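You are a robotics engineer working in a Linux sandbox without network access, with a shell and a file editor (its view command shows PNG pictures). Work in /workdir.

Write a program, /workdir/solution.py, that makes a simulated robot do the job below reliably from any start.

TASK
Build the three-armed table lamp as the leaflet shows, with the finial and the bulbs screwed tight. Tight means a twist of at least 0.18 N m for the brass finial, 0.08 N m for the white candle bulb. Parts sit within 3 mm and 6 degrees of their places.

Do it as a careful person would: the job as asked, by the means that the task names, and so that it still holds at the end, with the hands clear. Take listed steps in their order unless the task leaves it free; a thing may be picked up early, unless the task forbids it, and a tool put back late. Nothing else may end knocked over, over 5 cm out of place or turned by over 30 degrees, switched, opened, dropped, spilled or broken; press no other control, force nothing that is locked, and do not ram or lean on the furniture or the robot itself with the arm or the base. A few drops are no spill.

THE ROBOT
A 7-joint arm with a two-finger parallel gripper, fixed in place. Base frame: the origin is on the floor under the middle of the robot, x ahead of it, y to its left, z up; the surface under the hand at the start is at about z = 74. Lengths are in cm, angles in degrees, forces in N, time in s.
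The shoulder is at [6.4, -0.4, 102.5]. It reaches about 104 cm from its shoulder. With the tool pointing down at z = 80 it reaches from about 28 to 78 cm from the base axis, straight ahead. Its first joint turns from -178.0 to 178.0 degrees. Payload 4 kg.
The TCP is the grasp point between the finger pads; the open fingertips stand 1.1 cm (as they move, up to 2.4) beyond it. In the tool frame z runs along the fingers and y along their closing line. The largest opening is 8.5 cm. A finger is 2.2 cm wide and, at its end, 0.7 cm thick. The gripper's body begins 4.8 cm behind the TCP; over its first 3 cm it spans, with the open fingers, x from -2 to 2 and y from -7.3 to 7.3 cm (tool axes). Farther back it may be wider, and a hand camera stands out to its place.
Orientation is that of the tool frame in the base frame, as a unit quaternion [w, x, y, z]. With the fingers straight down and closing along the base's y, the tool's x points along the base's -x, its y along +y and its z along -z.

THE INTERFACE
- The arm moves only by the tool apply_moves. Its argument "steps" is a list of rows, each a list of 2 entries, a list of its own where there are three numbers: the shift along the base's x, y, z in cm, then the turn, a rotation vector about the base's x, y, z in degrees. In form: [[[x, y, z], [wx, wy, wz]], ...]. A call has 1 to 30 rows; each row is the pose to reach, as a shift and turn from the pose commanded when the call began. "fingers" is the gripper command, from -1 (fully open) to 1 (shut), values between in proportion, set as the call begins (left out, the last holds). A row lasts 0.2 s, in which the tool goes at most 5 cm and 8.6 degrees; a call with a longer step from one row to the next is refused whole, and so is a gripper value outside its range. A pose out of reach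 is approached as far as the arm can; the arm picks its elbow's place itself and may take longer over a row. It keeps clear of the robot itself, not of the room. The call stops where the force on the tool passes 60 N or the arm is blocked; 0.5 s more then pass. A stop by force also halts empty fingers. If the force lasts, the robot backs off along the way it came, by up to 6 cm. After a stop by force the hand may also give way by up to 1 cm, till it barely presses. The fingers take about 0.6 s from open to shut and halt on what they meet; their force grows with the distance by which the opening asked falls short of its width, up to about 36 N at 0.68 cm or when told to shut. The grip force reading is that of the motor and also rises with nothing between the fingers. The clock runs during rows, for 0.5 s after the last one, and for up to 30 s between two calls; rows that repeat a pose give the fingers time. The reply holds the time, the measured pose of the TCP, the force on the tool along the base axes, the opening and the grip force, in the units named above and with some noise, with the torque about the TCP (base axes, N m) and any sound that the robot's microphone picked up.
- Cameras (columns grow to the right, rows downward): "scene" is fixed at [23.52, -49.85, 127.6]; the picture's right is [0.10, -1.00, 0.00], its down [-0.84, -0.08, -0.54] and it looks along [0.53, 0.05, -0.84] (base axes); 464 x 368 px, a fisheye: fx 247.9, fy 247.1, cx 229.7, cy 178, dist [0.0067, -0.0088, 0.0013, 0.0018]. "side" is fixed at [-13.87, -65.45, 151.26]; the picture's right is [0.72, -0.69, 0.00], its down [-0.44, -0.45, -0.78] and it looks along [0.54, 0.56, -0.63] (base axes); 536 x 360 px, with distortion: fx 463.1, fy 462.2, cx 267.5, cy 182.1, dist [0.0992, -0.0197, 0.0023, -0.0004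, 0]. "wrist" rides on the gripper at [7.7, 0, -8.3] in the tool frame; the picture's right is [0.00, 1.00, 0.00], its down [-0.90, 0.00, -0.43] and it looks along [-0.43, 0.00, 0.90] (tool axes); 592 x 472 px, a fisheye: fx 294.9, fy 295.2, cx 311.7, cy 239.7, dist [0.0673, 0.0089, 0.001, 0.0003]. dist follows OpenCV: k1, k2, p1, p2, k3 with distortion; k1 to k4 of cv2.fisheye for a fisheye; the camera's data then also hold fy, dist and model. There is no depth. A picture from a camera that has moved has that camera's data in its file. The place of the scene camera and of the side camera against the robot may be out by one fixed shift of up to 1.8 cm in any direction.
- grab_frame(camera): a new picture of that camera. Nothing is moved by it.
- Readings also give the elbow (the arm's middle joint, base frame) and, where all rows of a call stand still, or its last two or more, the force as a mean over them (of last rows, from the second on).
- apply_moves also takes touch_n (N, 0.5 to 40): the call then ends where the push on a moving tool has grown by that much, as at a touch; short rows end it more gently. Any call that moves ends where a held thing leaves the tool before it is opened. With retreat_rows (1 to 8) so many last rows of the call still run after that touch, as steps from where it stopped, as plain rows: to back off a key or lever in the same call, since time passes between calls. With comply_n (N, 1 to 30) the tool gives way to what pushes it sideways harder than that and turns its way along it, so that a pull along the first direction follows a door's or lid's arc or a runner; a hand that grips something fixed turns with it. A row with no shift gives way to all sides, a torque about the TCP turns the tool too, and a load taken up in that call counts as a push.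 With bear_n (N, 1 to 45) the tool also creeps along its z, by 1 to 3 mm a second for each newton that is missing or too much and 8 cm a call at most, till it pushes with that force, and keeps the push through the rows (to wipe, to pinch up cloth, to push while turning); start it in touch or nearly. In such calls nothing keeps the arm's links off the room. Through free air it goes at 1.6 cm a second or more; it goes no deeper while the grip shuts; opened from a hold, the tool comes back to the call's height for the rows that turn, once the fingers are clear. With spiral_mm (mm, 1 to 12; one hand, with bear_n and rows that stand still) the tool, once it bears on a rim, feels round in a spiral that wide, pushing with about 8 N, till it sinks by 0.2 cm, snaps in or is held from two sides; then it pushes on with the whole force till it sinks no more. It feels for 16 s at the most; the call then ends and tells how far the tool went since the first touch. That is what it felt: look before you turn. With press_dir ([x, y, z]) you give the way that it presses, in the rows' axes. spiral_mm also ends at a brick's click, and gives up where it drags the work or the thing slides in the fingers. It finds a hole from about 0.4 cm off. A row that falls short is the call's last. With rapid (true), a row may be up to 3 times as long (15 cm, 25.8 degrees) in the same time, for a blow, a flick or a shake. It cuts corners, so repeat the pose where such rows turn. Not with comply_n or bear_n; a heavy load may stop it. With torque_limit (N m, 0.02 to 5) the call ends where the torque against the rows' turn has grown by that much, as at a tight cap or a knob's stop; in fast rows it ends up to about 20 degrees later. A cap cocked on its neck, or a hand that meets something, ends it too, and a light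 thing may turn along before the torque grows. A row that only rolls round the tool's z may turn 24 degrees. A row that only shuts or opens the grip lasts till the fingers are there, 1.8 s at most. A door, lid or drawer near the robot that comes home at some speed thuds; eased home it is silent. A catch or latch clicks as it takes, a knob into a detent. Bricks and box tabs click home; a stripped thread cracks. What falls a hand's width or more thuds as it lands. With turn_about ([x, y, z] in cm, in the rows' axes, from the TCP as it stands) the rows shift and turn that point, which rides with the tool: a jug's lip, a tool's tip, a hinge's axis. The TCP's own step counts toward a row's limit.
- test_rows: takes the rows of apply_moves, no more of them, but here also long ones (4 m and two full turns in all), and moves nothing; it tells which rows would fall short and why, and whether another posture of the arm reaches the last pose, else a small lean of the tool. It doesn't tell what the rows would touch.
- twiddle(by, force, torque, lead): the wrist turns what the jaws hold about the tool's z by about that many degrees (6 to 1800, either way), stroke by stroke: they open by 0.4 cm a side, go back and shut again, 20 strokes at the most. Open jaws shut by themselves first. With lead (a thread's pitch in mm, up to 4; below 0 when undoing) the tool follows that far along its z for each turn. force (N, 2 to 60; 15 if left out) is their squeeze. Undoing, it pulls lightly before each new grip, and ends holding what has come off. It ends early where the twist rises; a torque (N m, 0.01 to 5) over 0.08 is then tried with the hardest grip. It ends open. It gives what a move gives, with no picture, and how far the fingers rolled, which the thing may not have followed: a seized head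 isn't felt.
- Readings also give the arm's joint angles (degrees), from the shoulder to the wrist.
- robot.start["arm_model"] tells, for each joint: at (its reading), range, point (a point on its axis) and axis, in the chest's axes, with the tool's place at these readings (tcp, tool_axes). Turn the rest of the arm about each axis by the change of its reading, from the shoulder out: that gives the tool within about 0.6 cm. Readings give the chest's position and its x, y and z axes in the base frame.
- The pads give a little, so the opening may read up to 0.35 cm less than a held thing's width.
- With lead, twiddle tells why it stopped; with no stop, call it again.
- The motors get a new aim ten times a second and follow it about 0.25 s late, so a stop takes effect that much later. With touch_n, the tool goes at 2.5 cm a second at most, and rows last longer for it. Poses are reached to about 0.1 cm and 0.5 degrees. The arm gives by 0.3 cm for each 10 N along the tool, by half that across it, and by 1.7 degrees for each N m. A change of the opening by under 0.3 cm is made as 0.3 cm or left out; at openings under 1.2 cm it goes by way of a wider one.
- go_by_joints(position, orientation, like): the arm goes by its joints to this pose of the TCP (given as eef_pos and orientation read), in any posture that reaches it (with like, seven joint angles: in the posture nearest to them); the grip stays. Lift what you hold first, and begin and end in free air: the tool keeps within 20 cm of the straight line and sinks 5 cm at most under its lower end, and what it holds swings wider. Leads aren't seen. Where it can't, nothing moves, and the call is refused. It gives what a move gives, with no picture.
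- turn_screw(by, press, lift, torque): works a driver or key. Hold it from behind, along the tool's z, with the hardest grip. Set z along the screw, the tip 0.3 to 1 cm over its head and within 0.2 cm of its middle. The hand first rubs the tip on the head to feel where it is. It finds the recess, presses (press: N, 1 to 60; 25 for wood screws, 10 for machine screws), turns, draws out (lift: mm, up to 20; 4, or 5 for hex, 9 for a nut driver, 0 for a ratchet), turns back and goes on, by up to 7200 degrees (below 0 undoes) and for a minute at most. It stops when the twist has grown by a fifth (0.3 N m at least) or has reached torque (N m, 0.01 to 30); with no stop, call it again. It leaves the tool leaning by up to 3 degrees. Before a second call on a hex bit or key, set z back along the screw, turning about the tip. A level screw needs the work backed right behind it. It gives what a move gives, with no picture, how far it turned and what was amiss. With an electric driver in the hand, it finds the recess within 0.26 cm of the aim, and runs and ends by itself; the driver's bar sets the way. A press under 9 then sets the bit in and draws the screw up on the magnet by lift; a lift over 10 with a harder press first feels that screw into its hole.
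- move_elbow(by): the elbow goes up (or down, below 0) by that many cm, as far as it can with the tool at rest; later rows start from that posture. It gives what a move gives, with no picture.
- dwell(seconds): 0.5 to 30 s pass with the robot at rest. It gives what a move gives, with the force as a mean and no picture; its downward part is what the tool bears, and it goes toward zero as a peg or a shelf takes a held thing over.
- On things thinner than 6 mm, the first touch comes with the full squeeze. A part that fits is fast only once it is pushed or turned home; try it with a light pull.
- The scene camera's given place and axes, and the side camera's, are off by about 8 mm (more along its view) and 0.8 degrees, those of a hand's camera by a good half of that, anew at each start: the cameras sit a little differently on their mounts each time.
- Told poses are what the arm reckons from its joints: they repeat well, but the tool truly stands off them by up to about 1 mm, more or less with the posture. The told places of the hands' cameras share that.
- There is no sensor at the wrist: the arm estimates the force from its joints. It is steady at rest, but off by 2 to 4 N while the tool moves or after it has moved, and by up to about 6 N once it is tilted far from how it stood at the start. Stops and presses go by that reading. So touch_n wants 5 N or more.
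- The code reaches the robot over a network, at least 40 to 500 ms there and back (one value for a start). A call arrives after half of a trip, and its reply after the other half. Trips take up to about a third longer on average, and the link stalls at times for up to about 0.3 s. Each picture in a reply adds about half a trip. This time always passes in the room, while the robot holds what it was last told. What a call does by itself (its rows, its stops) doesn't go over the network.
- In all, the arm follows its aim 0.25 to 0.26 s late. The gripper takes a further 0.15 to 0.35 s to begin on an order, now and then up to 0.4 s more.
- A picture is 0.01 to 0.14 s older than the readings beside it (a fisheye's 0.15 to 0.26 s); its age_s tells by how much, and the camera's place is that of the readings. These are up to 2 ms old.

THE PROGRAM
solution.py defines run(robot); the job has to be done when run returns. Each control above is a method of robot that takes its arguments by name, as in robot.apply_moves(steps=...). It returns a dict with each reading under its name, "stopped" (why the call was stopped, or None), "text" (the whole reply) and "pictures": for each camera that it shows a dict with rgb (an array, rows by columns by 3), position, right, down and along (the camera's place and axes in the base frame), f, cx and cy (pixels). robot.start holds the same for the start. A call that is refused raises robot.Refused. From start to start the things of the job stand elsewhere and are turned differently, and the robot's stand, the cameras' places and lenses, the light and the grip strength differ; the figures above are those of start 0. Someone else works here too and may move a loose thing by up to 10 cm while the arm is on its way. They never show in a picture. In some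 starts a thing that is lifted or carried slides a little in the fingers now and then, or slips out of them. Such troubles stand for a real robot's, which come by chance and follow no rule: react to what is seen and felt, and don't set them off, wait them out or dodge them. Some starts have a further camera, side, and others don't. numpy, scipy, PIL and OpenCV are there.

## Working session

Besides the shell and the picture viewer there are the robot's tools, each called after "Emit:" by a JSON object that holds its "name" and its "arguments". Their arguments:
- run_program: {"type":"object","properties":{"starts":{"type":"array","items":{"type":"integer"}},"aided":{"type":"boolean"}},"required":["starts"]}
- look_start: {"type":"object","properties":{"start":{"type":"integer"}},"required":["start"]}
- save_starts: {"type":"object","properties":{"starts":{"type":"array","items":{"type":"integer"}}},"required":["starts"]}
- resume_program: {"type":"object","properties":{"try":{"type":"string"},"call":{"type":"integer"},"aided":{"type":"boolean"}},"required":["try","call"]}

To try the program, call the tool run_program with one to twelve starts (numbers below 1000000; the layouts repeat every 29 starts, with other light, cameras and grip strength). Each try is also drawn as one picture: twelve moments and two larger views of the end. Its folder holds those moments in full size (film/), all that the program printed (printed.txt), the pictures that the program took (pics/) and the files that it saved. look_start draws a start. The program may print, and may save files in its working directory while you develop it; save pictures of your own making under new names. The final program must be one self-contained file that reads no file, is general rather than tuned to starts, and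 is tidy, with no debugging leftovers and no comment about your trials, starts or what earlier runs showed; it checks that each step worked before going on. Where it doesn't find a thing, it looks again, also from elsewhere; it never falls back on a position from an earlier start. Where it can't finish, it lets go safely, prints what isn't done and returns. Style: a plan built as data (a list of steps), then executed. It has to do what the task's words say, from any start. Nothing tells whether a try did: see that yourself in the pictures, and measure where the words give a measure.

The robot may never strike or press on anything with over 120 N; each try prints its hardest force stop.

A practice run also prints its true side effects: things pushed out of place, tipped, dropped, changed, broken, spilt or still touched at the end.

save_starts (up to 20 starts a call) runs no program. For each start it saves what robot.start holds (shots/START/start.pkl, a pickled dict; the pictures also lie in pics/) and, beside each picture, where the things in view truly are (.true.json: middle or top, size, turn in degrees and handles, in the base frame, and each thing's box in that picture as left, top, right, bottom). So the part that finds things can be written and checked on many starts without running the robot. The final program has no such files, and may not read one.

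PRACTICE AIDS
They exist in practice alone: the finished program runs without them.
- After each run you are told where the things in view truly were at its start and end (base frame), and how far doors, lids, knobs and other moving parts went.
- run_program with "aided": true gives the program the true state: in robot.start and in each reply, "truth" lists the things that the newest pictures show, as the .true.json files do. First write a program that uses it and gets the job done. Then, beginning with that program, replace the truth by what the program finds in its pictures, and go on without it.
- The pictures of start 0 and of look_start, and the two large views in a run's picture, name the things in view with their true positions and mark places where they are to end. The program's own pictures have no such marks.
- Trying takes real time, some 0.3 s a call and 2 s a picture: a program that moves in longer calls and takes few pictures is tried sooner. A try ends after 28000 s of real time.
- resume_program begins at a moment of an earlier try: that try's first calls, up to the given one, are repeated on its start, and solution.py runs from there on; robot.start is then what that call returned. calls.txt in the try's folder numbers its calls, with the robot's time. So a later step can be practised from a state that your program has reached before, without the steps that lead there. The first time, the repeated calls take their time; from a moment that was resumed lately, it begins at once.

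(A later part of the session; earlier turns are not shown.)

```bash
cd /workdir && cat > /tmp/a.py <<'E'
import pickle, json, glob, numpy as np
for i in range(32):
    s=pickle.load(open(f'shots/{i}/start.pkl','rb'))
    print('==',i,s['eef_pos'],s['orientation'],s['joint angles'],s['chest position'])
    for c,p in s['pictures'].items():
        print('   ',c,p['position'],p['along'],p['f'],p['cx'],p['cy'],p['rgb'].shape,p.get('model'))
    th={}
    for f in glob.glob(f'shots/{i}/pics/*.true.json'):
        for t in json.load(open(f))['things']:
            th[(t['name'],tuple(t['centre']))]=t
    for k in sorted(th):
        t=th[k]
        if i<6 or 'base' in t['name'] or 'finial' in t['name']: print('      ',t['name'],t['centre'],t['size'],t['yaw'],t['tilt'],t['foot_top_z'])
    print(len(th))
E
python3 /tmp/a.py
```

```text
== 0 [34.35, 30.6, 101.31] [0.0, 0.0, 1.0, 0.0] [45.0, 16.8, -2.7, 92.8, 0.8, 70.5, 132.1] [0.01, -0.0, 102.49]
    scene [ 23.52 -49.85 127.6 ] [ 0.5334  0.053  -0.8442] 247.9 229.7 178.0 (368, 464, 3) fisheye
    wrist [ 26.66  30.54 109.59] [ 4.313e-01 -2.000e-04 -9.022e-01] 294.9 311.7 239.7 (472, 592, 3) fisheye
    side [-13.87 -65.45 151.26] [ 0.5399  0.5606 -0.6279] 463.1 267.5 182.1 (360, 536, 3) radial
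       blue china baluster [68.7, -28.0, 77.2] [3.7, 3.5, 6.4] -107.0 0 [74.0, 80.4]
       brass collar [34.1, -11.0, 74.6] [3.2, 3.0, 1.2] -135.0 0 [74.0, 75.2]
       brass finial [33.7, -28.4, 75.4] [2.8, 2.8, 4.3] -122.0 84 [73.8, 77.0]
       brass shade cup [35.2, 14.5, 74.7] [5.8, 5.7, 1.4] 2.0 0 [74.0, 75.4]
       brass shade cup [41.1, 28.7, 74.7] [5.8, 5.7, 1.4] -171.0 0 [74.0, 75.4]
       brass shade cup [52.9, 30.8, 74.7] [5.8, 5.7, 1.4] 21.0 0 [74.0, 75.4]
       cream candle sleeve [33.3, -19.7, 75.9] [2.7, 2.6, 3.9] 150.0 0 [74.0, 77.9]
       cream candle sleeve [48.1, -19.2, 75.9] [2.7, 2.6, 3.9] -178.0 0 [74.0, 77.9]
       cream candle sleeve [64.3, -44.2, 75.9] [2.7, 2.6, 3.9] -107.0 0 [74.0, 77.9]
       cream lamp base [54.3, -5.0, 81.1] [16.3, 15.8, 14.2] -90.0 0 [74.0, 88.2]
       pink tulip shade [31.7, 1.5, 78.9] [5.8, 5.8, 9.8] -153.0 0 [74.0, 83.8]
       pink tulip shade [46.0, 12.4, 78.9] [5.8, 5.8, 9.8] 32.0 0 [74.0, 83.8]
       pink tulip shade [72.3, 29.0, 78.9] [5.8, 5.8, 9.8] -150.0 0 [74.0, 83.8]
       white candle bulb [41.5, -37.0, 75.6] [3.4, 3.4, 8.8] 26.0 97 [72.8, 78.4]
       white candle bulb [41.8, -6.8, 75.6] [3.4, 3.4, 8.8] -140.0 97 [72.8, 78.4]
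       white candle bulb [50.9, -52.5, 75.6] [3.4, 3.4, 8.8] -94.0 97 [72.8, 78.4]
16
== 1 [54.14, 4.81, 101.14] [0.0, 0.0, 1.0, 0.0] [-24.6, 35.0, -53.7, 78.8, 28.0, 80.0, 151.3] [0.01, 0.01, 102.5]
    scene [ 23.82 -48.32 128.59] [ 0.639   0.5888 -0.4949] 247.9 229.7 178.0 (368, 464, 3) fisheye
    wrist [ 46.43   4.77 109.42] [ 4.298e-01 -9.000e-04 -9.029e-01] 294.9 311.7 239.7 (472, 592, 3) fisheye
    side [ 22.38 -68.78 158.11] [ 0.2455  0.6053 -0.7572] 383.8 267.5 182.1 (360, 536, 3) radial
       blue china baluster [40.4, -9.2, 77.2] [3.7, 3.5, 6.4] 77.0 0 [74.0, 80.4]
       brass collar [62.9, -48.6, 74.6] [3.2, 3.0, 1.2] 137.0 0 [74.0, 75.2]
       brass finial [43.7, 9.6, 75.4] [2.8, 2.8, 4.3] -128.0 84 [73.8, 77.0]
       brass shade cup [35.6, 23.9, 74.7] [5.8, 5.7, 1.4] 166.0 0 [74.0, 75.4]
       brass shade cup [58.9, 20.5, 74.7] [5.8, 5.7, 1.4] -118.0 0 [74.0, 75.4]
       brass shade cup [65.7, 37.2, 74.7] [5.8, 5.7, 1.4] -99.0 0 [74.0, 75.4]
       cream candle sleeve [39.1, -30.7, 75.9] [2.7, 2.6, 3.9] -111.0 0 [74.0, 77.9]
       cream candle sleeve [40.4, 3.7, 75.9] [2.7, 2.6, 3.9] -161.0 0 [74.0, 77.9]
       cream candle sleeve [64.4, -23.2, 75.9] [2.7, 2.6, 3.9] -147.0 0 [74.0, 77.9]
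       cream lamp base [56.6, -4.5, 81.1] [16.3, 15.8, 14.2] -88.0 0 [74.0, 88.2]
       pink tulip shade [32.4, 8.4, 78.9] [5.8, 5.8, 9.8] -159.0 0 [74.0, 83.8]
       pink tulip shade [46.5, 41.3, 78.9] [5.8, 5.8, 9.8] -160.0 0 [74.0, 83.8]
       pink tulip shade [47.9, 25.1, 78.9] [5.8, 5.8, 9.8] 24.0 0 [74.0, 83.8]
       white candle bulb [43.0, -18.1, 75.6] [3.4, 3.4, 8.8] 105.0 97 [72.8, 78.4]
       white candle bulb [54.8, -20.4, 75.6] [3.4, 3.4, 8.8] -103.0 97 [72.8, 78.4]
       white candle bulb [60.8, -36.1, 75.6] [3.4, 3.4, 8.8] 146.0 97 [72.8, 78.4]
16
== 2 [50.3, -20.5, 103.53] [-0.001, 0.0, 1.0, 0.0] [-0.8, 28.1, 40.0, 76.8, -17.7, 81.5, -139.9] [0.0, 0.0, 102.47]
    scene [ 21.22  62.79 144.38] [-0.2734 -0.7777 -0.5661] 247.9 229.7 178.0 (368, 464, 3) fisheye
    wrist [ 42.61 -20.53 111.82] [ 0.4275 -0.     -0.904 ] 294.9 311.7 239.7 (472, 592, 3) fisheye
    side [  0.48  81.46 188.13] [ 0.3231 -0.5287 -0.7849] 477.5 267.5 182.1 (360, 536, 3) radial
       blue china baluster [46.6, -18.6, 77.2] [3.7, 3.5, 6.4] -60.0 0 [74.0, 80.4]
       brass collar [45.9, -38.5, 74.6] [3.2, 3.0, 1.2] 39.0 0 [74.0, 75.2]
       brass finial [62.7, 13.7, 75.4] [2.8, 2.8, 4.3] -147.0 84 [73.8, 77.0]
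       brass shade cup [31.8, 38.5, 74.7] [5.8, 5.7, 1.4] -97.0 0 [74.0, 75.4]
       brass shade cup [34.6, 15.8, 74.7] [5.8, 5.7, 1.4] 112.0 0 [74.0, 75.4]
       brass shade cup [39.1, 4.9, 74.7] [5.8, 5.7, 1.4] 47.0 0 [74.0, 75.4]
       cream candle sleeve [33.4, -6.5, 75.9] [2.7, 2.6, 3.9] -50.0 0 [74.0, 77.9]
       cream candle sleeve [40.5, -47.8, 75.9] [2.7, 2.6, 3.9] 111.0 0 [74.0, 77.9]
       cream candle sleeve [46.6, -26.2, 75.9] [2.7, 2.6, 3.9] -86.0 0 [74.0, 77.9]
       cream lamp base [55.1, -3.0, 81.1] [16.3, 15.8, 14.2] -93.0 0 [74.0, 88.2]
       pink tulip shade [43.5, 23.9, 78.9] [5.8, 5.8, 9.8] 16.0 0 [74.0, 83.8]
       pink tulip shade [47.0, 35.6, 78.9] [5.8, 5.8, 9.8] 76.0 0 [74.0, 83.8]
       pink tulip shade [47.2, 14.7, 78.9] [5.8, 5.8, 9.8] -126.0 0 [74.0, 83.8]
       white candle bulb [33.8, -23.1, 75.6] [3.4, 3.4, 8.8] 53.0 97 [72.8, 78.4]
       white candle bulb [40.3, -21.1, 75.6] [3.4, 3.4, 8.8] 22.0 97 [72.8, 78.4]
       white candle bulb [72.7, -26.4, 75.6] [3.4, 3.4, 8.8] -16.0 97 [72.8, 78.4]
16
== 3 [29.79, 35.01, 105.0] [0.0, 0.001, 1.0, 0.0] [53.0, 16.3, -3.5, 86.5, 1.0, 77.2, 123.3] [-0.0, 0.0, 102.48]
    scene [ 40.68 -62.8  144.32] [ 0.24    0.7698 -0.5915] 247.9 229.7 178.0 (368, 464, 3) fisheye
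    wrist [ 22.1   34.99 113.29] [ 0.4297 -0.001  -0.9029] 294.9 311.7 239.7 (472, 592, 3) fisheye
    side [  7.01 -36.41 162.99] [ 0.4478  0.4265 -0.7859] 393.6 267.5 182.1 (360, 536, 3) radial
       blue china baluster [42.1, 1.2, 77.2] [3.7, 3.5, 6.4] -21.0 0 [74.0, 80.4]
       brass collar [42.3, 9.9, 74.6] [3.2, 3.0, 1.2] -179.0 0 [74.0, 75.2]
       brass finial [59.2, 20.0, 75.4] [2.8, 2.8, 4.3] -123.0 84 [73.8, 77.0]
       brass shade cup [49.2, 23.8, 74.7] [5.8, 5.7, 1.4] 166.0 0 [74.0, 75.4]
       brass shade cup [50.9, 33.5, 74.7] [5.8, 5.7, 1.4] 118.0 0 [74.0, 75.4]
       brass shade cup [59.6, 43.8, 74.7] [5.8, 5.7, 1.4] -89.0 0 [74.0, 75.4]
       cream candle sleeve [43.7, -7.3, 75.9] [2.7, 2.6, 3.9] -153.0 0 [74.0, 77.9]
       cream candle sleeve [53.3, -40.8, 75.9] [2.7, 2.6, 3.9] -33.0 0 [74.0, 77.9]
       cream candle sleeve [63.8, -24.2, 75.9] [2.7, 2.6, 3.9] -120.0 0 [74.0, 77.9]
       cream lamp base [55.4, 7.2, 81.1] [16.3, 15.8, 14.2] 2.0 0 [74.0, 88.2]
       pink tulip shade [37.6, 39.9, 78.9] [5.8, 5.8, 9.8] 72.0 0 [74.0, 83.8]
       pink tulip shade [39.2, 21.4, 78.9] [5.8, 5.8, 9.8] 161.0 0 [74.0, 83.8]
       pink tulip shade [47.7, 47.5, 78.9] [5.8, 5.8, 9.8] 109.0 0 [74.0, 83.8]
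       white candle bulb [32.8, 7.4, 75.6] [3.4, 3.4, 8.8] -147.0 97 [72.8, 78.4]
       white candle bulb [68.7, -12.5, 75.6] [3.4, 3.4, 8.8] -120.0 97 [72.8, 78.4]
       white candle bulb [71.5, -25.3, 75.6] [3.4, 3.4, 8.8] -35.0 97 [72.8, 78.4]
16
== 4 [42.39, 17.86, 102.27] [0.0, -0.001, 1.0, 0.0] [-2.5, 18.8, -38.5, 92.7, 12.1, 72.7, 141.9] [0.01, 0.0, 102.49]
    scene [ 22.09 -62.47 144.69] [ 0.032   0.8877 -0.4593] 247.9 229.7 178.0 (368, 464, 3) fisheye
    wrist [ 34.68  17.78 110.54] [ 4.298e-01  2.000e-04 -9.030e-01] 294.9 311.7 239.7 (472, 592, 3) fisheye
    side [ 42.94 -80.02 149.29] [ 0.1694  0.6874 -0.7062] 399.9 267.5 182.1 (360, 536, 3) radial
       blue china baluster [62.4, -34.0, 77.2] [3.7, 3.5, 6.4] 94.0 0 [74.0, 80.4]
       brass collar [54.9, -34.7, 74.6] [3.2, 3.0, 1.2] -165.0 0 [74.0, 75.2]
       brass finial [69.7, -10.9, 75.4] [2.8, 2.8, 4.3] -172.0 84 [73.8, 77.0]
       brass shade cup [55.1, 25.3, 74.7] [5.8, 5.7, 1.4] -99.0 0 [74.0, 75.4]
       brass shade cup [62.0, 8.1, 74.7] [5.8, 5.7, 1.4] -89.0 0 [74.0, 75.4]
       brass shade cup [72.4, 9.5, 74.7] [5.8, 5.7, 1.4] -142.0 0 [74.0, 75.4]
       cream candle sleeve [62.9, -25.6, 75.9] [2.7, 2.6, 3.9] 172.0 0 [74.0, 77.9]
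       cream candle sleeve [78.5, -52.1, 75.9] [2.7, 2.6, 3.9] 176.0 0 [74.0, 77.9]
       cream candle sleeve [81.9, -14.2, 75.9] [2.7, 2.6, 3.9] 56.0 0 [74.0, 77.9]
       cream lamp base [56.7, -9.8, 81.1] [16.3, 15.8, 14.2] -93.0 0 [74.0, 88.2]
       pink tulip shade [52.4, 3.9, 78.9] [5.8, 5.8, 9.8] -98.0 0 [74.0, 83.8]
       pink tulip shade [63.0, 36.9, 78.9] [5.8, 5.8, 9.8] -120.0 0 [74.0, 83.8]
       pink tulip shade [76.9, 26.5, 78.9] [5.8, 5.8, 9.8] -166.0 0 [74.0, 83.8]
       white candle bulb [62.7, -43.6, 75.6] [3.4, 3.4, 8.8] 172.0 97 [72.8, 78.4]
       white candle bulb [79.2, 0.0, 75.6] [3.4, 3.4, 8.8] 158.0 97 [72.8, 78.4]
       white candle bulb [88.3, -32.5, 75.6] [3.4, 3.4, 8.8] -8.0 97 [72.8, 78.4]
16
== 5 [21.64, 30.77, 110.19] [0.0, 0.001, 1.0, 0.0] [62.8, 4.5, 0.0, 91.5, 0.0, 84.0, 117.1] [-0.01, 0.01, 102.48]
    scene [ 41.49  64.38 143.66] [ 0.5235 -0.2201 -0.8231] 247.9 229.7 178.0 (368, 464, 3) fisheye
    wrist [ 14.17  30.74 118.06] [ 4.318e-01 -4.000e-04 -9.019e-01] 294.9 311.7 239.7 (472, 592, 3) fisheye
    side [ 34.    71.4  159.04] [ 0.195  -0.5774 -0.7928] 312.1 267.5 182.1 (360, 536, 3) radial
       blue china baluster [58.5, -6.2, 77.2] [3.7, 3.5, 6.4] 10.0 0 [74.0, 80.4]
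       brass collar [55.3, 8.7, 74.6] [3.2, 3.0, 1.2] 25.0 0 [74.0, 75.2]
       brass finial [51.2, -31.6, 75.4] [2.8, 2.8, 4.3] 37.0 84 [73.8, 77.0]
       brass shade cup [46.5, 33.1, 74.7] [5.8, 5.7, 1.4] 178.0 0 [74.0, 75.4]
       brass shade cup [54.9, 30.9, 74.7] [5.8, 5.7, 1.4] -83.0 0 [74.0, 75.4]
       brass shade cup [74.1, 43.2, 74.7] [5.8, 5.7, 1.4] -93.0 0 [74.0, 75.4]
       cream candle sleeve [36.7, -9.2, 75.9] [2.7, 2.6, 3.9] -101.0 0 [74.0, 77.9]
       cream candle sleeve [55.1, 1.6, 75.9] [2.7, 2.6, 3.9] -69.0 0 [74.0, 77.9]
       cream candle sleeve [61.6, -1.0, 75.9] [2.7, 2.6, 3.9] -98.0 0 [74.0, 77.9]
       cream lamp base [40.5, 5.5, 81.1] [16.3, 15.8, 14.2] 54.0 0 [74.0, 88.2]
       pink tulip shade [43.2, 52.0, 78.9] [5.8, 5.8, 9.8] -152.0 0 [74.0, 83.8]
       pink tulip shade [53.3, 52.9, 78.9] [5.8, 5.8, 9.8] -41.0 0 [74.0, 83.8]
       pink tulip shade [57.6, 20.8, 78.9] [5.8, 5.8, 9.8] -103.0 0 [74.0, 83.8]
       white candle bulb [36.1, -15.7, 75.6] [3.4, 3.4, 8.8] 73.0 97 [72.8, 78.4]
       white candle bulb [48.6, -22.8, 75.6] [3.4, 3.4, 8.8] -3.0 97 [72.8, 78.4]
       white candle bulb [66.9, 7.0, 75.6] [3.4, 3.4, 8.8] -27.0 97 [72.8, 78.4]
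16
== 6 [43.4, 15.19, 106.81] [0.0, -0.001, 1.0, 0.0] [-20.2, 23.2, -62.1, 86.1, 20.6, 83.0, 137.5] [0.0, -0.0, 102.48]
    scene [ 41.87 -63.06 145.07] [ 0.6571  0.6788 -0.3278] 247.9 229.7 178.0 (368, 464, 3) fisheye
    wrist [ 35.69  15.13 115.09] [ 0.4316  0.     -0.9021] 294.9 311.7 239.7 (472, 592, 3) fisheye
    side [ 22.   -60.48 160.13] [ 0.2557  0.5289 -0.8092] 338.1 267.5 182.1 (360, 536, 3) radial
       brass finial [67.2, -20.0, 75.4] [2.8, 2.8, 4.3] -142.0 84 [73.8, 77.0]
       cream lamp base [62.4, -0.8, 81.1] [16.3, 15.8, 14.2] -81.0 0 [74.0, 88.2]
16
== 7 [44.35, 31.38, 103.75] [0.0, -0.001, 1.0, 0.0] [35.8, 26.5, -5.5, 73.7, 2.5, 79.9, 138.9] [-0.01, 0.0, 102.5]
    scene [  5.59 -47.26 129.52] [ 0.2051  0.9642 -0.1681] 247.9 229.7 178.0 (368, 464, 3) fisheye
    wrist [ 36.62  31.31 112.03] [ 4.304e-01  3.000e-04 -9.026e-01] 294.9 311.7 239.7 (472, 592, 3) fisheye
    side [  -3.44 -114.72  200.03] [ 0.3493  0.654  -0.671 ] 477.5 267.5 182.1 (360, 536, 3) radial
       brass finial [72.6, 18.2, 75.4] [2.8, 2.8, 4.3] -158.0 84 [73.8, 77.0]
       cream lamp base [67.5, 4.3, 81.1] [16.3, 15.8, 14.2] 84.0 0 [74.0, 88.2]
16
== 8 [46.36, 19.23, 99.94] [0.0, 0.001, 1.0, 0.001] [1.8, 25.1, -35.0, 88.1, 14.9, 71.4, 140.9] [-0.01, 0.01, 102.49]
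    scene [ 41.92 -49.41 127.98] [ 0.674   0.2049 -0.7097] 247.9 229.7 178.0 (368, 464, 3) fisheye
    wrist [ 38.65  19.17 108.23] [ 4.306e-01 -6.000e-04 -9.026e-01] 294.9 311.7 239.7 (472, 592, 3) fisheye
    side [ 15.81 -51.41 152.61] [ 0.4381  0.5256 -0.7292] 358.4 267.5 182.1 (360, 536, 3) radial
       brass finial [54.6, -34.8, 75.4] [2.8, 2.8, 4.3] 154.0 84 [73.8, 77.0]
       cream lamp base [66.5, 9.2, 81.1] [16.3, 15.8, 14.2] -91.0 0 [74.0, 88.2]
16
== 9 [29.09, 35.0, 99.73] [0.001, -0.001, 1.0, 0.0] [56.3, 17.7, -0.2, 94.5, 0.1, 67.8, 123.6] [0.03, 0.01, 102.48]
    scene [ 24.64 -49.37 129.12] [ 0.925   0.2226 -0.3078] 247.9 229.7 178.0 (368, 464, 3) fisheye
    wrist [ 21.36  34.92 108.03] [ 0.4312  0.0013 -0.9023] 294.9 311.7 239.7 (472, 592, 3) fisheye
    side [ 50.22 -71.93 141.85] [ 0.114   0.7341 -0.6694] 342.7 267.5 182.1 (360, 536, 3) radial
       brass finial [77.5, 16.9, 75.4] [2.8, 2.8, 4.3] -163.0 84 [73.8, 77.0]
       cream lamp base [59.6, -4.5, 81.1] [16.3, 15.8, 14.2] -70.0 0 [74.0, 88.2]
16
== 10 [36.89, -28.61, 107.56] [0.0, 0.0, 1.0, 0.0] [-36.4, 15.0, 8.9, 83.5, -2.3, 81.7, -134.7] [-0.01, 0.0, 102.47]
    scene [ 41.59 -48.73 144.  ] [ 0.5569  0.4467 -0.7002] 247.9 229.7 178.0 (368, 464, 3) fisheye
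    wrist [ 29.19 -28.67 115.84] [ 0.4306 -0.001  -0.9026] 294.9 311.7 239.7 (472, 592, 3) fisheye
    side [-28.84  64.73 167.55] [ 0.6382 -0.4969 -0.5881] 477.5 267.5 182.1 (360, 536, 3) radial
       brass finial [69.8, -17.9, 75.4] [2.8, 2.8, 4.3] 24.0 84 [73.8, 77.0]
       cream lamp base [65.4, -5.7, 81.1] [16.3, 15.8, 14.2] -91.0 0 [74.0, 88.2]
16
== 11 [43.02, 16.23, 109.5] [0.0, 0.0, 1.0, 0.0] [-18.8, 22.9, -63.6, 81.7, 20.5, 87.8, 136.3] [0.0, 0.0, 102.46]
    scene [ 41.37  49.79 143.51] [ 0.4824 -0.0761 -0.8726] 247.9 229.7 178.0 (368, 464, 3) fisheye
    wrist [ 35.31  16.16 117.8 ] [ 4.303e-01 -6.000e-04 -9.027e-01] 294.9 311.7 239.7 (472, 592, 3) fisheye
    side [  2.29  86.57 193.31] [ 0.3598 -0.3928 -0.8463] 477.5 267.5 182.1 (360, 536, 3) radial
       brass finial [66.0, 15.2, 75.4] [2.8, 2.8, 4.3] 52.0 84 [73.8, 77.0]
       cream lamp base [54.8, 31.7, 81.1] [16.3, 15.8, 14.2] 12.0 0 [74.0, 88.2]
16
== 12 [47.04, -5.48, 101.07] [0.0, 0.0, 1.0, 0.0] [44.0, 37.7, 88.1, 95.4, -37.9, 84.5, -132.1] [0.02, -0.01, 102.46]
    scene [ 22.18  48.38 143.66] [ 0.0657 -0.5683 -0.8202] 247.9 229.7 178.0 (368, 464, 3) fisheye
    wrist [ 39.34  -5.54 109.34] [ 0.4311  0.0012 -0.9023] 294.9 311.7 239.7 (472, 592, 3) fisheye
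    side [ 28.01  71.36 152.47] [ 0.3817 -0.6115 -0.6931] 464.8 267.5 182.1 (360, 536, 3) radial
       brass finial [60.7, -18.9, 75.4] [2.8, 2.8, 4.3] 136.0 84 [73.8, 77.0]
       cream lamp base [70.9, 3.8, 81.1] [16.3, 15.8, 14.2] 14.0 0 [74.0, 88.2]
16
== 13 [47.93, -25.65, 104.6] [0.0, 0.0, 1.0, 0.0] [-11.2, 27.2, 34.1, 74.5, -15.0, 82.6, -135.8] [0.0, -0.01, 102.49]
    scene [ 39.29  63.71 143.57] [-0.2508 -0.4521 -0.856 ] 247.9 229.7 178.0 (368, 464, 3) fisheye
    wrist [ 40.17 -25.73 112.87] [ 0.4295  0.0013 -0.9031] 294.9 311.7 239.7 (472, 592, 3) fisheye
    side [  8.21  44.09 167.9 ] [ 0.3905 -0.3776 -0.8396] 447.6 267.5 182.1 (360, 536, 3) radial
       brass finial [43.5, -12.8, 75.4] [2.8, 2.8, 4.3] 176.0 84 [73.8, 77.0]
       cream lamp base [60.9, -2.2, 81.1] [16.3, 15.8, 14.2] -102.0 0 [74.0, 88.2]
16
== 14 [34.94, 29.88, 110.48] [-0.001, 0.001, 1.0, 0.001] [44.7, 14.1, -1.2, 79.3, 0.2, 86.6, 133.9] [0.02, 0.01, 102.49]
    scene [  4.77 -48.67 127.49] [-0.0828  0.4648 -0.8815] 247.9 229.7 178.0 (368, 464, 3) fisheye
    wrist [ 27.26  29.85 118.77] [ 0.4278 -0.0014 -0.9039] 294.9 311.7 239.7 (472, 592, 3) fisheye
    side [ 11.03 -56.1  163.04] [ 0.3368  0.455  -0.8243] 309.3 267.5 182.1 (360, 536, 3) radial
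       brass finial [47.6, -27.2, 75.4] [2.8, 2.8, 4.3] -105.0 84 [73.8, 77.0]
       cream lamp base [53.6, -4.5, 81.1] [16.3, 15.8, 14.2] -100.0 0 [74.0, 88.2]
16
== 15 [46.77, 2.69, 101.94] [0.0, 0.0, 1.0, 0.0] [-44.0, 41.5, -87.0, 92.0, 41.6, 86.5, 135.0] [-0.0, -0.01, 102.48]
    scene [ 22.88 -47.89 128.3 ] [ 0.3076  0.7407 -0.5972] 247.9 229.7 178.0 (368, 464, 3) fisheye
    wrist [ 39.08   2.62 110.23] [ 0.4313  0.001  -0.9023] 294.9 311.7 239.7 (472, 592, 3) fisheye
    side [ -1.68  66.28 139.8 ] [ 0.537  -0.6251 -0.5665] 477.5 267.5 182.1 (360, 536, 3) radial
       brass finial [37.6, -31.6, 75.4] [2.8, 2.8, 4.3] 112.0 84 [73.8, 77.0]
       cream lamp base [54.3, -5.0, 81.1] [16.3, 15.8, 14.2] -90.0 0 [74.0, 88.2]
16
== 16 [45.76, -5.41, 107.54] [0.001, -0.002, 1.0, 0.0] [46.7, 33.8, 93.6, 88.6, -33.9, 93.1, -134.3] [0.0, -0.02, 102.48]
    scene [ 23.68  47.7  129.8 ] [ 0.5881 -0.8057 -0.0706] 247.9 229.7 178.0 (368, 464, 3) fisheye
    wrist [ 38.04  -5.51 115.84] [ 0.4315  0.0022 -0.9021] 294.9 311.7 239.7 (472, 592, 3) fisheye
    side [ 23.87  69.92 154.22] [ 0.3098 -0.6264 -0.7153] 417.2 267.5 182.1 (360, 536, 3) radial
       brass finial [47.2, -21.7, 75.4] [2.8, 2.8, 4.3] -69.0 84 [73.8, 77.0]
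       cream lamp base [64.9, -5.1, 81.1] [16.3, 15.8, 14.2] -93.0 0 [74.0, 88.2]
16
== 17 [27.77, 39.57, 102.29] [0.0, 0.0, 1.0, 0.0] [60.8, 20.8, -0.3, 85.1, 0.1, 74.1, 118.9] [0.01, 0.01, 102.48]
    scene [ 41.12 -49.6  143.41] [ 0.3933  0.1434 -0.9082] 247.9 229.7 178.0 (368, 464, 3) fisheye
    wrist [ 20.08  39.5  110.58] [ 4.312e-01 -4.000e-04 -9.023e-01] 294.9 311.7 239.7 (472, 592, 3) fisheye
    side [  6.25 -56.77 141.82] [ 0.533   0.5877 -0.6087] 449.6 267.5 182.1 (360, 536, 3) radial
       brass finial [71.8, 12.6, 75.4] [2.8, 2.8, 4.3] 9.0 84 [73.8, 77.0]
       cream lamp base [71.7, -1.7, 81.1] [16.3, 15.8, 14.2] -99.0 0 [74.0, 88.2]
16
== 18 [36.24, 28.38, 109.19] [0.0, 0.0, 1.0, 0.0] [38.3, 14.2, -6.4, 81.7, 1.6, 84.2, 135.4] [-0.0, -0.0, 102.48]
    scene [  6.45 -62.97 144.63] [ 0.5087  0.7125 -0.4833] 247.9 229.7 178.0 (368, 464, 3) fisheye
    wrist [ 28.5   28.32 117.5 ] [ 0.4306  0.0017 -0.9025] 294.9 311.7 239.7 (472, 592, 3) fisheye
    side [ 26.99 -75.53 142.05] [ 0.2926  0.7188 -0.6307] 364.0 267.5 182.1 (360, 536, 3) radial
       brass finial [51.1, -20.8, 75.4] [2.8, 2.8, 4.3] 101.0 84 [73.8, 77.0]
       cream lamp base [65.8, 4.3, 81.1] [16.3, 15.8, 14.2] 160.0 0 [74.0, 88.2]
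16
== 19 [33.64, 31.39, 105.68] [0.0, 0.0, 1.0, 0.001] [47.6, 15.2, -1.1, 86.6, 0.2, 78.1, 131.3] [-0.01, -0.02, 102.49]
    scene [ 40.    62.96 128.01] [ 0.     -0.7154 -0.6987] 247.9 229.7 178.0 (368, 464, 3) fisheye
    wrist [ 25.93  31.32 113.96] [ 0.4294  0.0018 -0.9031] 294.9 311.7 239.7 (472, 592, 3) fisheye
    side [  6.21 -37.83 167.7 ] [ 0.2659  0.4537 -0.8506] 360.7 267.5 182.1 (360, 536, 3) radial
       brass finial [30.8, -6.9, 75.4] [2.8, 2.8, 4.3] 63.0 84 [73.8, 77.0]
       cream lamp base [54.3, 10.0, 81.1] [16.3, 15.8, 14.2] -90.0 0 [74.0, 88.2]
16
== 20 [43.72, 32.27, 105.38] [0.0, -0.001, 1.0, 0.0] [39.4, 26.0, -1.7, 71.3, 0.8, 82.7, 139.1] [-0.0, -0.0, 102.48]
    scene [ 22.16 -48.22 143.79] [ 0.0562  0.6261 -0.7777] 247.9 229.7 178.0 (368, 464, 3) fisheye
    wrist [ 36.01  32.18 113.65] [ 4.301e-01  9.000e-04 -9.028e-01] 294.9 311.7 239.7 (472, 592, 3) fisheye
    side [ 34.89 -59.85 156.8 ] [ 0.1879  0.6438 -0.7417] 353.6 267.5 182.1 (360, 536, 3) radial
       brass finial [60.3, 19.5, 75.4] [2.8, 2.8, 4.3] -118.0 84 [73.8, 77.0]
       cream lamp base [72.0, 6.4, 81.1] [16.3, 15.8, 14.2] -96.0 0 [74.0, 88.2]
16
== 21 [43.7, -14.37, 107.87] [0.0, 0.0, 1.0, 0.0] [3.1, 13.3, 31.4, 86.8, -7.0, 81.9, -151.4] [-0.0, -0.01, 102.48]
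    scene [ 24.4  -49.53 128.53] [ 0.8413  0.1645 -0.5149] 247.9 229.7 178.0 (368, 464, 3) fisheye
    wrist [ 35.96 -14.43 116.15] [ 4.303e-01  3.000e-04 -9.028e-01] 294.9 311.7 239.7 (472, 592, 3) fisheye
    side [-12.63  60.19 182.89] [ 0.5327 -0.4448 -0.72  ] 477.5 267.5 182.1 (360, 536, 3) radial
       brass finial [51.0, -40.1, 75.4] [2.8, 2.8, 4.3] -19.0 84 [73.8, 77.0]
       cream lamp base [66.8, -6.1, 81.1] [16.3, 15.8, 14.2] -98.0 0 [74.0, 88.2]
16
== 22 [42.42, 17.71, 107.3] [-0.001, -0.001, 1.0, 0.001] [1.2, 15.8, -32.8, 85.7, 8.5, 81.0, 145.8] [0.01, 0.0, 102.47]
    scene [  7.31  64.22 144.53] [ 0.8114 -0.2745 -0.516 ] 247.9 229.7 178.0 (368, 464, 3) fisheye
    wrist [ 34.72  17.63 115.59] [ 0.4289  0.0023 -0.9034] 294.9 311.7 239.7 (472, 592, 3) fisheye
    side [  2.5  -45.8  145.71] [ 0.5386  0.5072 -0.6728] 407.3 267.5 182.1 (360, 536, 3) radial
       brass finial [42.1, 4.5, 75.4] [2.8, 2.8, 4.3] 1.0 84 [73.8, 77.0]
       cream lamp base [59.4, 10.9, 81.1] [16.3, 15.8, 14.2] 86.0 0 [74.0, 88.2]
16
== 23 [48.88, 2.9, 104.32] [0.0, -0.002, 1.0, -0.001] [-36.0, 29.7, -64.3, 85.0, 26.8, 82.2, 151.3] [0.0, 0.0, 102.47]
    scene [ 21.74 -62.17 129.81] [-0.0905  0.9937 -0.0659] 247.9 229.7 178.0 (368, 464, 3) fisheye
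    wrist [ 41.18   2.82 112.61] [ 4.289e-01  6.000e-04 -9.033e-01] 294.9 311.7 239.7 (472, 592, 3) fisheye
    side [  0.62  64.49 149.44] [ 0.5304 -0.5042 -0.6815] 417.4 267.5 182.1 (360, 536, 3) radial
       brass finial [47.9, -15.5, 75.4] [2.8, 2.8, 4.3] 178.0 84 [73.8, 77.0]
       cream lamp base [58.8, 12.5, 81.1] [16.3, 15.8, 14.2] 103.0 0 [74.0, 88.2]
16
== 24 [46.23, 28.59, 102.0] [-0.003, 0.002, 1.0, 0.0] [28.0, 27.3, -11.5, 76.1, 5.2, 77.3, 140.3] [-0.02, -0.01, 102.5]
    scene [ 24.21 -49.87 144.2 ] [ 0.7755  0.048  -0.6295] 247.9 229.7 178.0 (368, 464, 3) fisheye
    wrist [ 38.57  28.53 110.34] [ 0.4264 -0.     -0.9046] 294.9 311.7 239.7 (472, 592, 3) fisheye
    side [ 12.74 -71.07 155.26] [ 0.3158  0.5809 -0.7502] 318.0 267.5 182.1 (360, 536, 3) radial
       brass finial [37.6, -21.1, 75.4] [2.8, 2.8, 4.3] 38.0 84 [73.8, 77.0]
       cream lamp base [53.1, -7.8, 81.1] [16.3, 15.8, 14.2] -90.0 0 [74.0, 88.2]
16
== 25 [38.35, 32.48, 103.68] [0.001, 0.001, 1.0, 0.001] [43.6, 21.2, -2.0, 81.9, 0.7, 76.8, 134.3] [0.01, -0.01, 102.46]
    scene [  7.72 -64.5  145.32] [ 0.9561  0.1731 -0.2363] 247.9 229.7 178.0 (368, 464, 3) fisheye
    wrist [ 30.62  32.4  111.97] [ 4.319e-01  7.000e-04 -9.020e-01] 294.9 311.7 239.7 (472, 592, 3) fisheye
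    side [ 28.73 -64.91 137.37] [ 0.3391  0.7054 -0.6224] 353.4 267.5 182.1 (360, 536, 3) radial
       brass finial [62.4, -4.4, 75.4] [2.8, 2.8, 4.3] -1.0 84 [73.8, 77.0]
       cream lamp base [64.3, 10.0, 81.1] [16.3, 15.8, 14.2] -90.0 0 [74.0, 88.2]
16
== 26 [36.28, -28.25, 105.46] [0.001, -0.001, 1.0, 0.0] [-38.6, 14.6, 6.1, 87.9, -1.6, 77.5, -135.1] [0.0, -0.02, 102.48]
    scene [ 24.59  49.44 144.97] [ 0.9117 -0.1945 -0.3619] 247.9 229.7 178.0 (368, 464, 3) fisheye
    wrist [ 28.57 -28.34 113.71] [ 4.329e-01 -5.000e-04 -9.014e-01] 294.9 311.7 239.7 (472, 592, 3) fisheye
    side [ 21.95  50.13 160.52] [ 0.3133 -0.5342 -0.7852] 477.5 267.5 182.1 (360, 536, 3) radial
       brass finial [43.9, -13.8, 75.4] [2.8, 2.8, 4.3] -109.0 84 [73.8, 77.0]
       cream lamp base [61.6, 0.8, 81.1] [16.3, 15.8, 14.2] 84.0 0 [74.0, 88.2]
16
== 27 [43.66, 14.44, 101.43] [-0.001, 0.0, 1.0, 0.001] [-10.3, 19.9, -42.3, 94.0, 13.9, 71.6, 145.2] [0.01, 0.0, 102.48]
    scene [ 41.42 -63.94 127.76] [ 0.4967  0.3692 -0.7855] 247.9 229.7 178.0 (368, 464, 3) fisheye
    wrist [ 35.98  14.38 109.73] [ 4.292e-01 -7.000e-04 -9.032e-01] 294.9 311.7 239.7 (472, 592, 3) fisheye
    side [ 16.7  -82.19 139.93] [ 0.3252  0.6948 -0.6415] 351.3 267.5 182.1 (360, 536, 3) radial
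       brass finial [39.6, -26.6, 75.4] [2.8, 2.8, 4.3] -150.0 84 [73.8, 77.0]
       cream lamp base [62.3, -7.0, 81.1] [16.3, 15.8, 14.2] 94.0 0 [74.0, 88.2]
16
== 28 [46.03, 0.69, 107.11] [0.001, 0.0, 1.0, 0.001] [-47.8, 40.8, -93.7, 86.1, 40.9, 95.3, 137.5] [0.01, 0.02, 102.48]
    scene [ 42.04  48.22 129.15] [ 0.719  -0.6267 -0.3004] 247.9 229.7 178.0 (368, 464, 3) fisheye
    wrist [ 38.3    0.64 115.41] [ 0.4326  0.0014 -0.9016] 294.9 311.7 239.7 (472, 592, 3) fisheye
    side [ 22.13  72.56 139.79] [ 0.3154 -0.7043 -0.636 ] 407.6 267.5 182.1 (360, 536, 3) radial
       brass finial [62.7, -16.1, 75.4] [2.8, 2.8, 4.3] 105.0 84 [73.8, 77.0]
       cream lamp base [52.1, 6.7, 81.1] [16.3, 15.8, 14.2] 177.0 0 [74.0, 88.2]
16
== 29 [44.16, -30.39, 101.49] [0.001, -0.001, 1.0, 0.0] [-26.1, 26.2, 20.1, 79.3, -9.1, 76.0, -133.5] [0.01, 0.01, 102.49]
    scene [ 23.99  49.44 144.04] [ 0.7004 -0.1957 -0.6864] 247.9 229.7 178.0 (368, 464, 3) fisheye
    wrist [ 36.41 -30.45 109.76] [ 0.4316  0.0016 -0.902 ] 294.9 311.7 239.7 (472, 592, 3) fisheye
    side [ -0.49  60.03 145.74] [ 0.5382 -0.5607 -0.6293] 476.1 267.5 182.1 (360, 536, 3) radial
       brass finial [33.7, -28.4, 75.4] [2.8, 2.8, 4.3] -122.0 84 [73.8, 77.0]
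       cream lamp base [54.3, -5.0, 81.1] [16.3, 15.8, 14.2] -90.0 0 [74.0, 88.2]
16
== 30 [27.36, 37.02, 105.95] [0.001, -0.002, 1.0, 0.001] [57.4, 16.4, -3.4, 84.6, 1.0, 78.9, 119.5] [-0.01, -0.01, 102.49]
    scene [  6.06 -48.08 128.19] [ 0.3721  0.6747 -0.6374] 247.9 229.7 178.0 (368, 464, 3) fisheye
    wrist [ 19.63  36.9  114.24] [ 0.4318  0.0038 -0.902 ] 294.9 311.7 239.7 (472, 592, 3) fisheye
    side [ 25.51 -68.43 159.49] [ 0.2206  0.624  -0.7496] 335.4 267.5 182.1 (360, 536, 3) radial
       brass finial [43.7, 9.6, 75.4] [2.8, 2.8, 4.3] -128.0 84 [73.8, 77.0]
       cream lamp base [56.6, -4.5, 81.1] [16.3, 15.8, 14.2] -88.0 0 [74.0, 88.2]
16
== 31 [41.07, -23.89, 109.15] [0.0, 0.0, 1.0, 0.0] [-17.3, 15.6, 23.5, 80.7, -6.2, 85.0, -139.4] [0.02, 0.03, 102.48]
    scene [  6.34  47.51 129.73] [ 0.4724 -0.8763 -0.0946] 247.9 229.7 178.0 (368, 464, 3) fisheye
    wrist [ 33.36 -23.95 117.43] [ 0.4297  0.0012 -0.903 ] 294.9 311.7 239.7 (472, 592, 3) fisheye
    side [ 27.53  77.29 148.24] [ 0.1076 -0.7154 -0.6904] 398.7 267.5 182.1 (360, 536, 3) radial
       brass finial [62.7, 13.7, 75.4] [2.8, 2.8, 4.3] -147.0 84 [73.8, 77.0]
       cream lamp base [55.1, -3.0, 81.1] [16.3, 15.8, 14.2] -93.0 0 [74.0, 88.2]
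16
```

```bash
cd /workdir && mkdir -p v && cat > /tmp/b.py <<'E'
import cv2, numpy as np
for cam in ['side']:
  for k,rng in enumerate([range(0,12),range(12,24),range(24,32)]):
    ims=[]
    for i in rng:
        im=cv2.imread(f'shots/{i}/pics/000_{cam}.png')
        cv2.putText(im,str(i),(5,25),0,0.9,(0,0,255),2)
        ims.append(im)
    while len(ims)%3: ims.append(ims[0]*0)
    cv2.imwrite(f'v/{cam}{k}.png',np.vstack([np.hstack(ims[j:j+3]) for j in range(0,len(ims),3)]))
E
python3 /tmp/b.py
```

```text
(no output)
```

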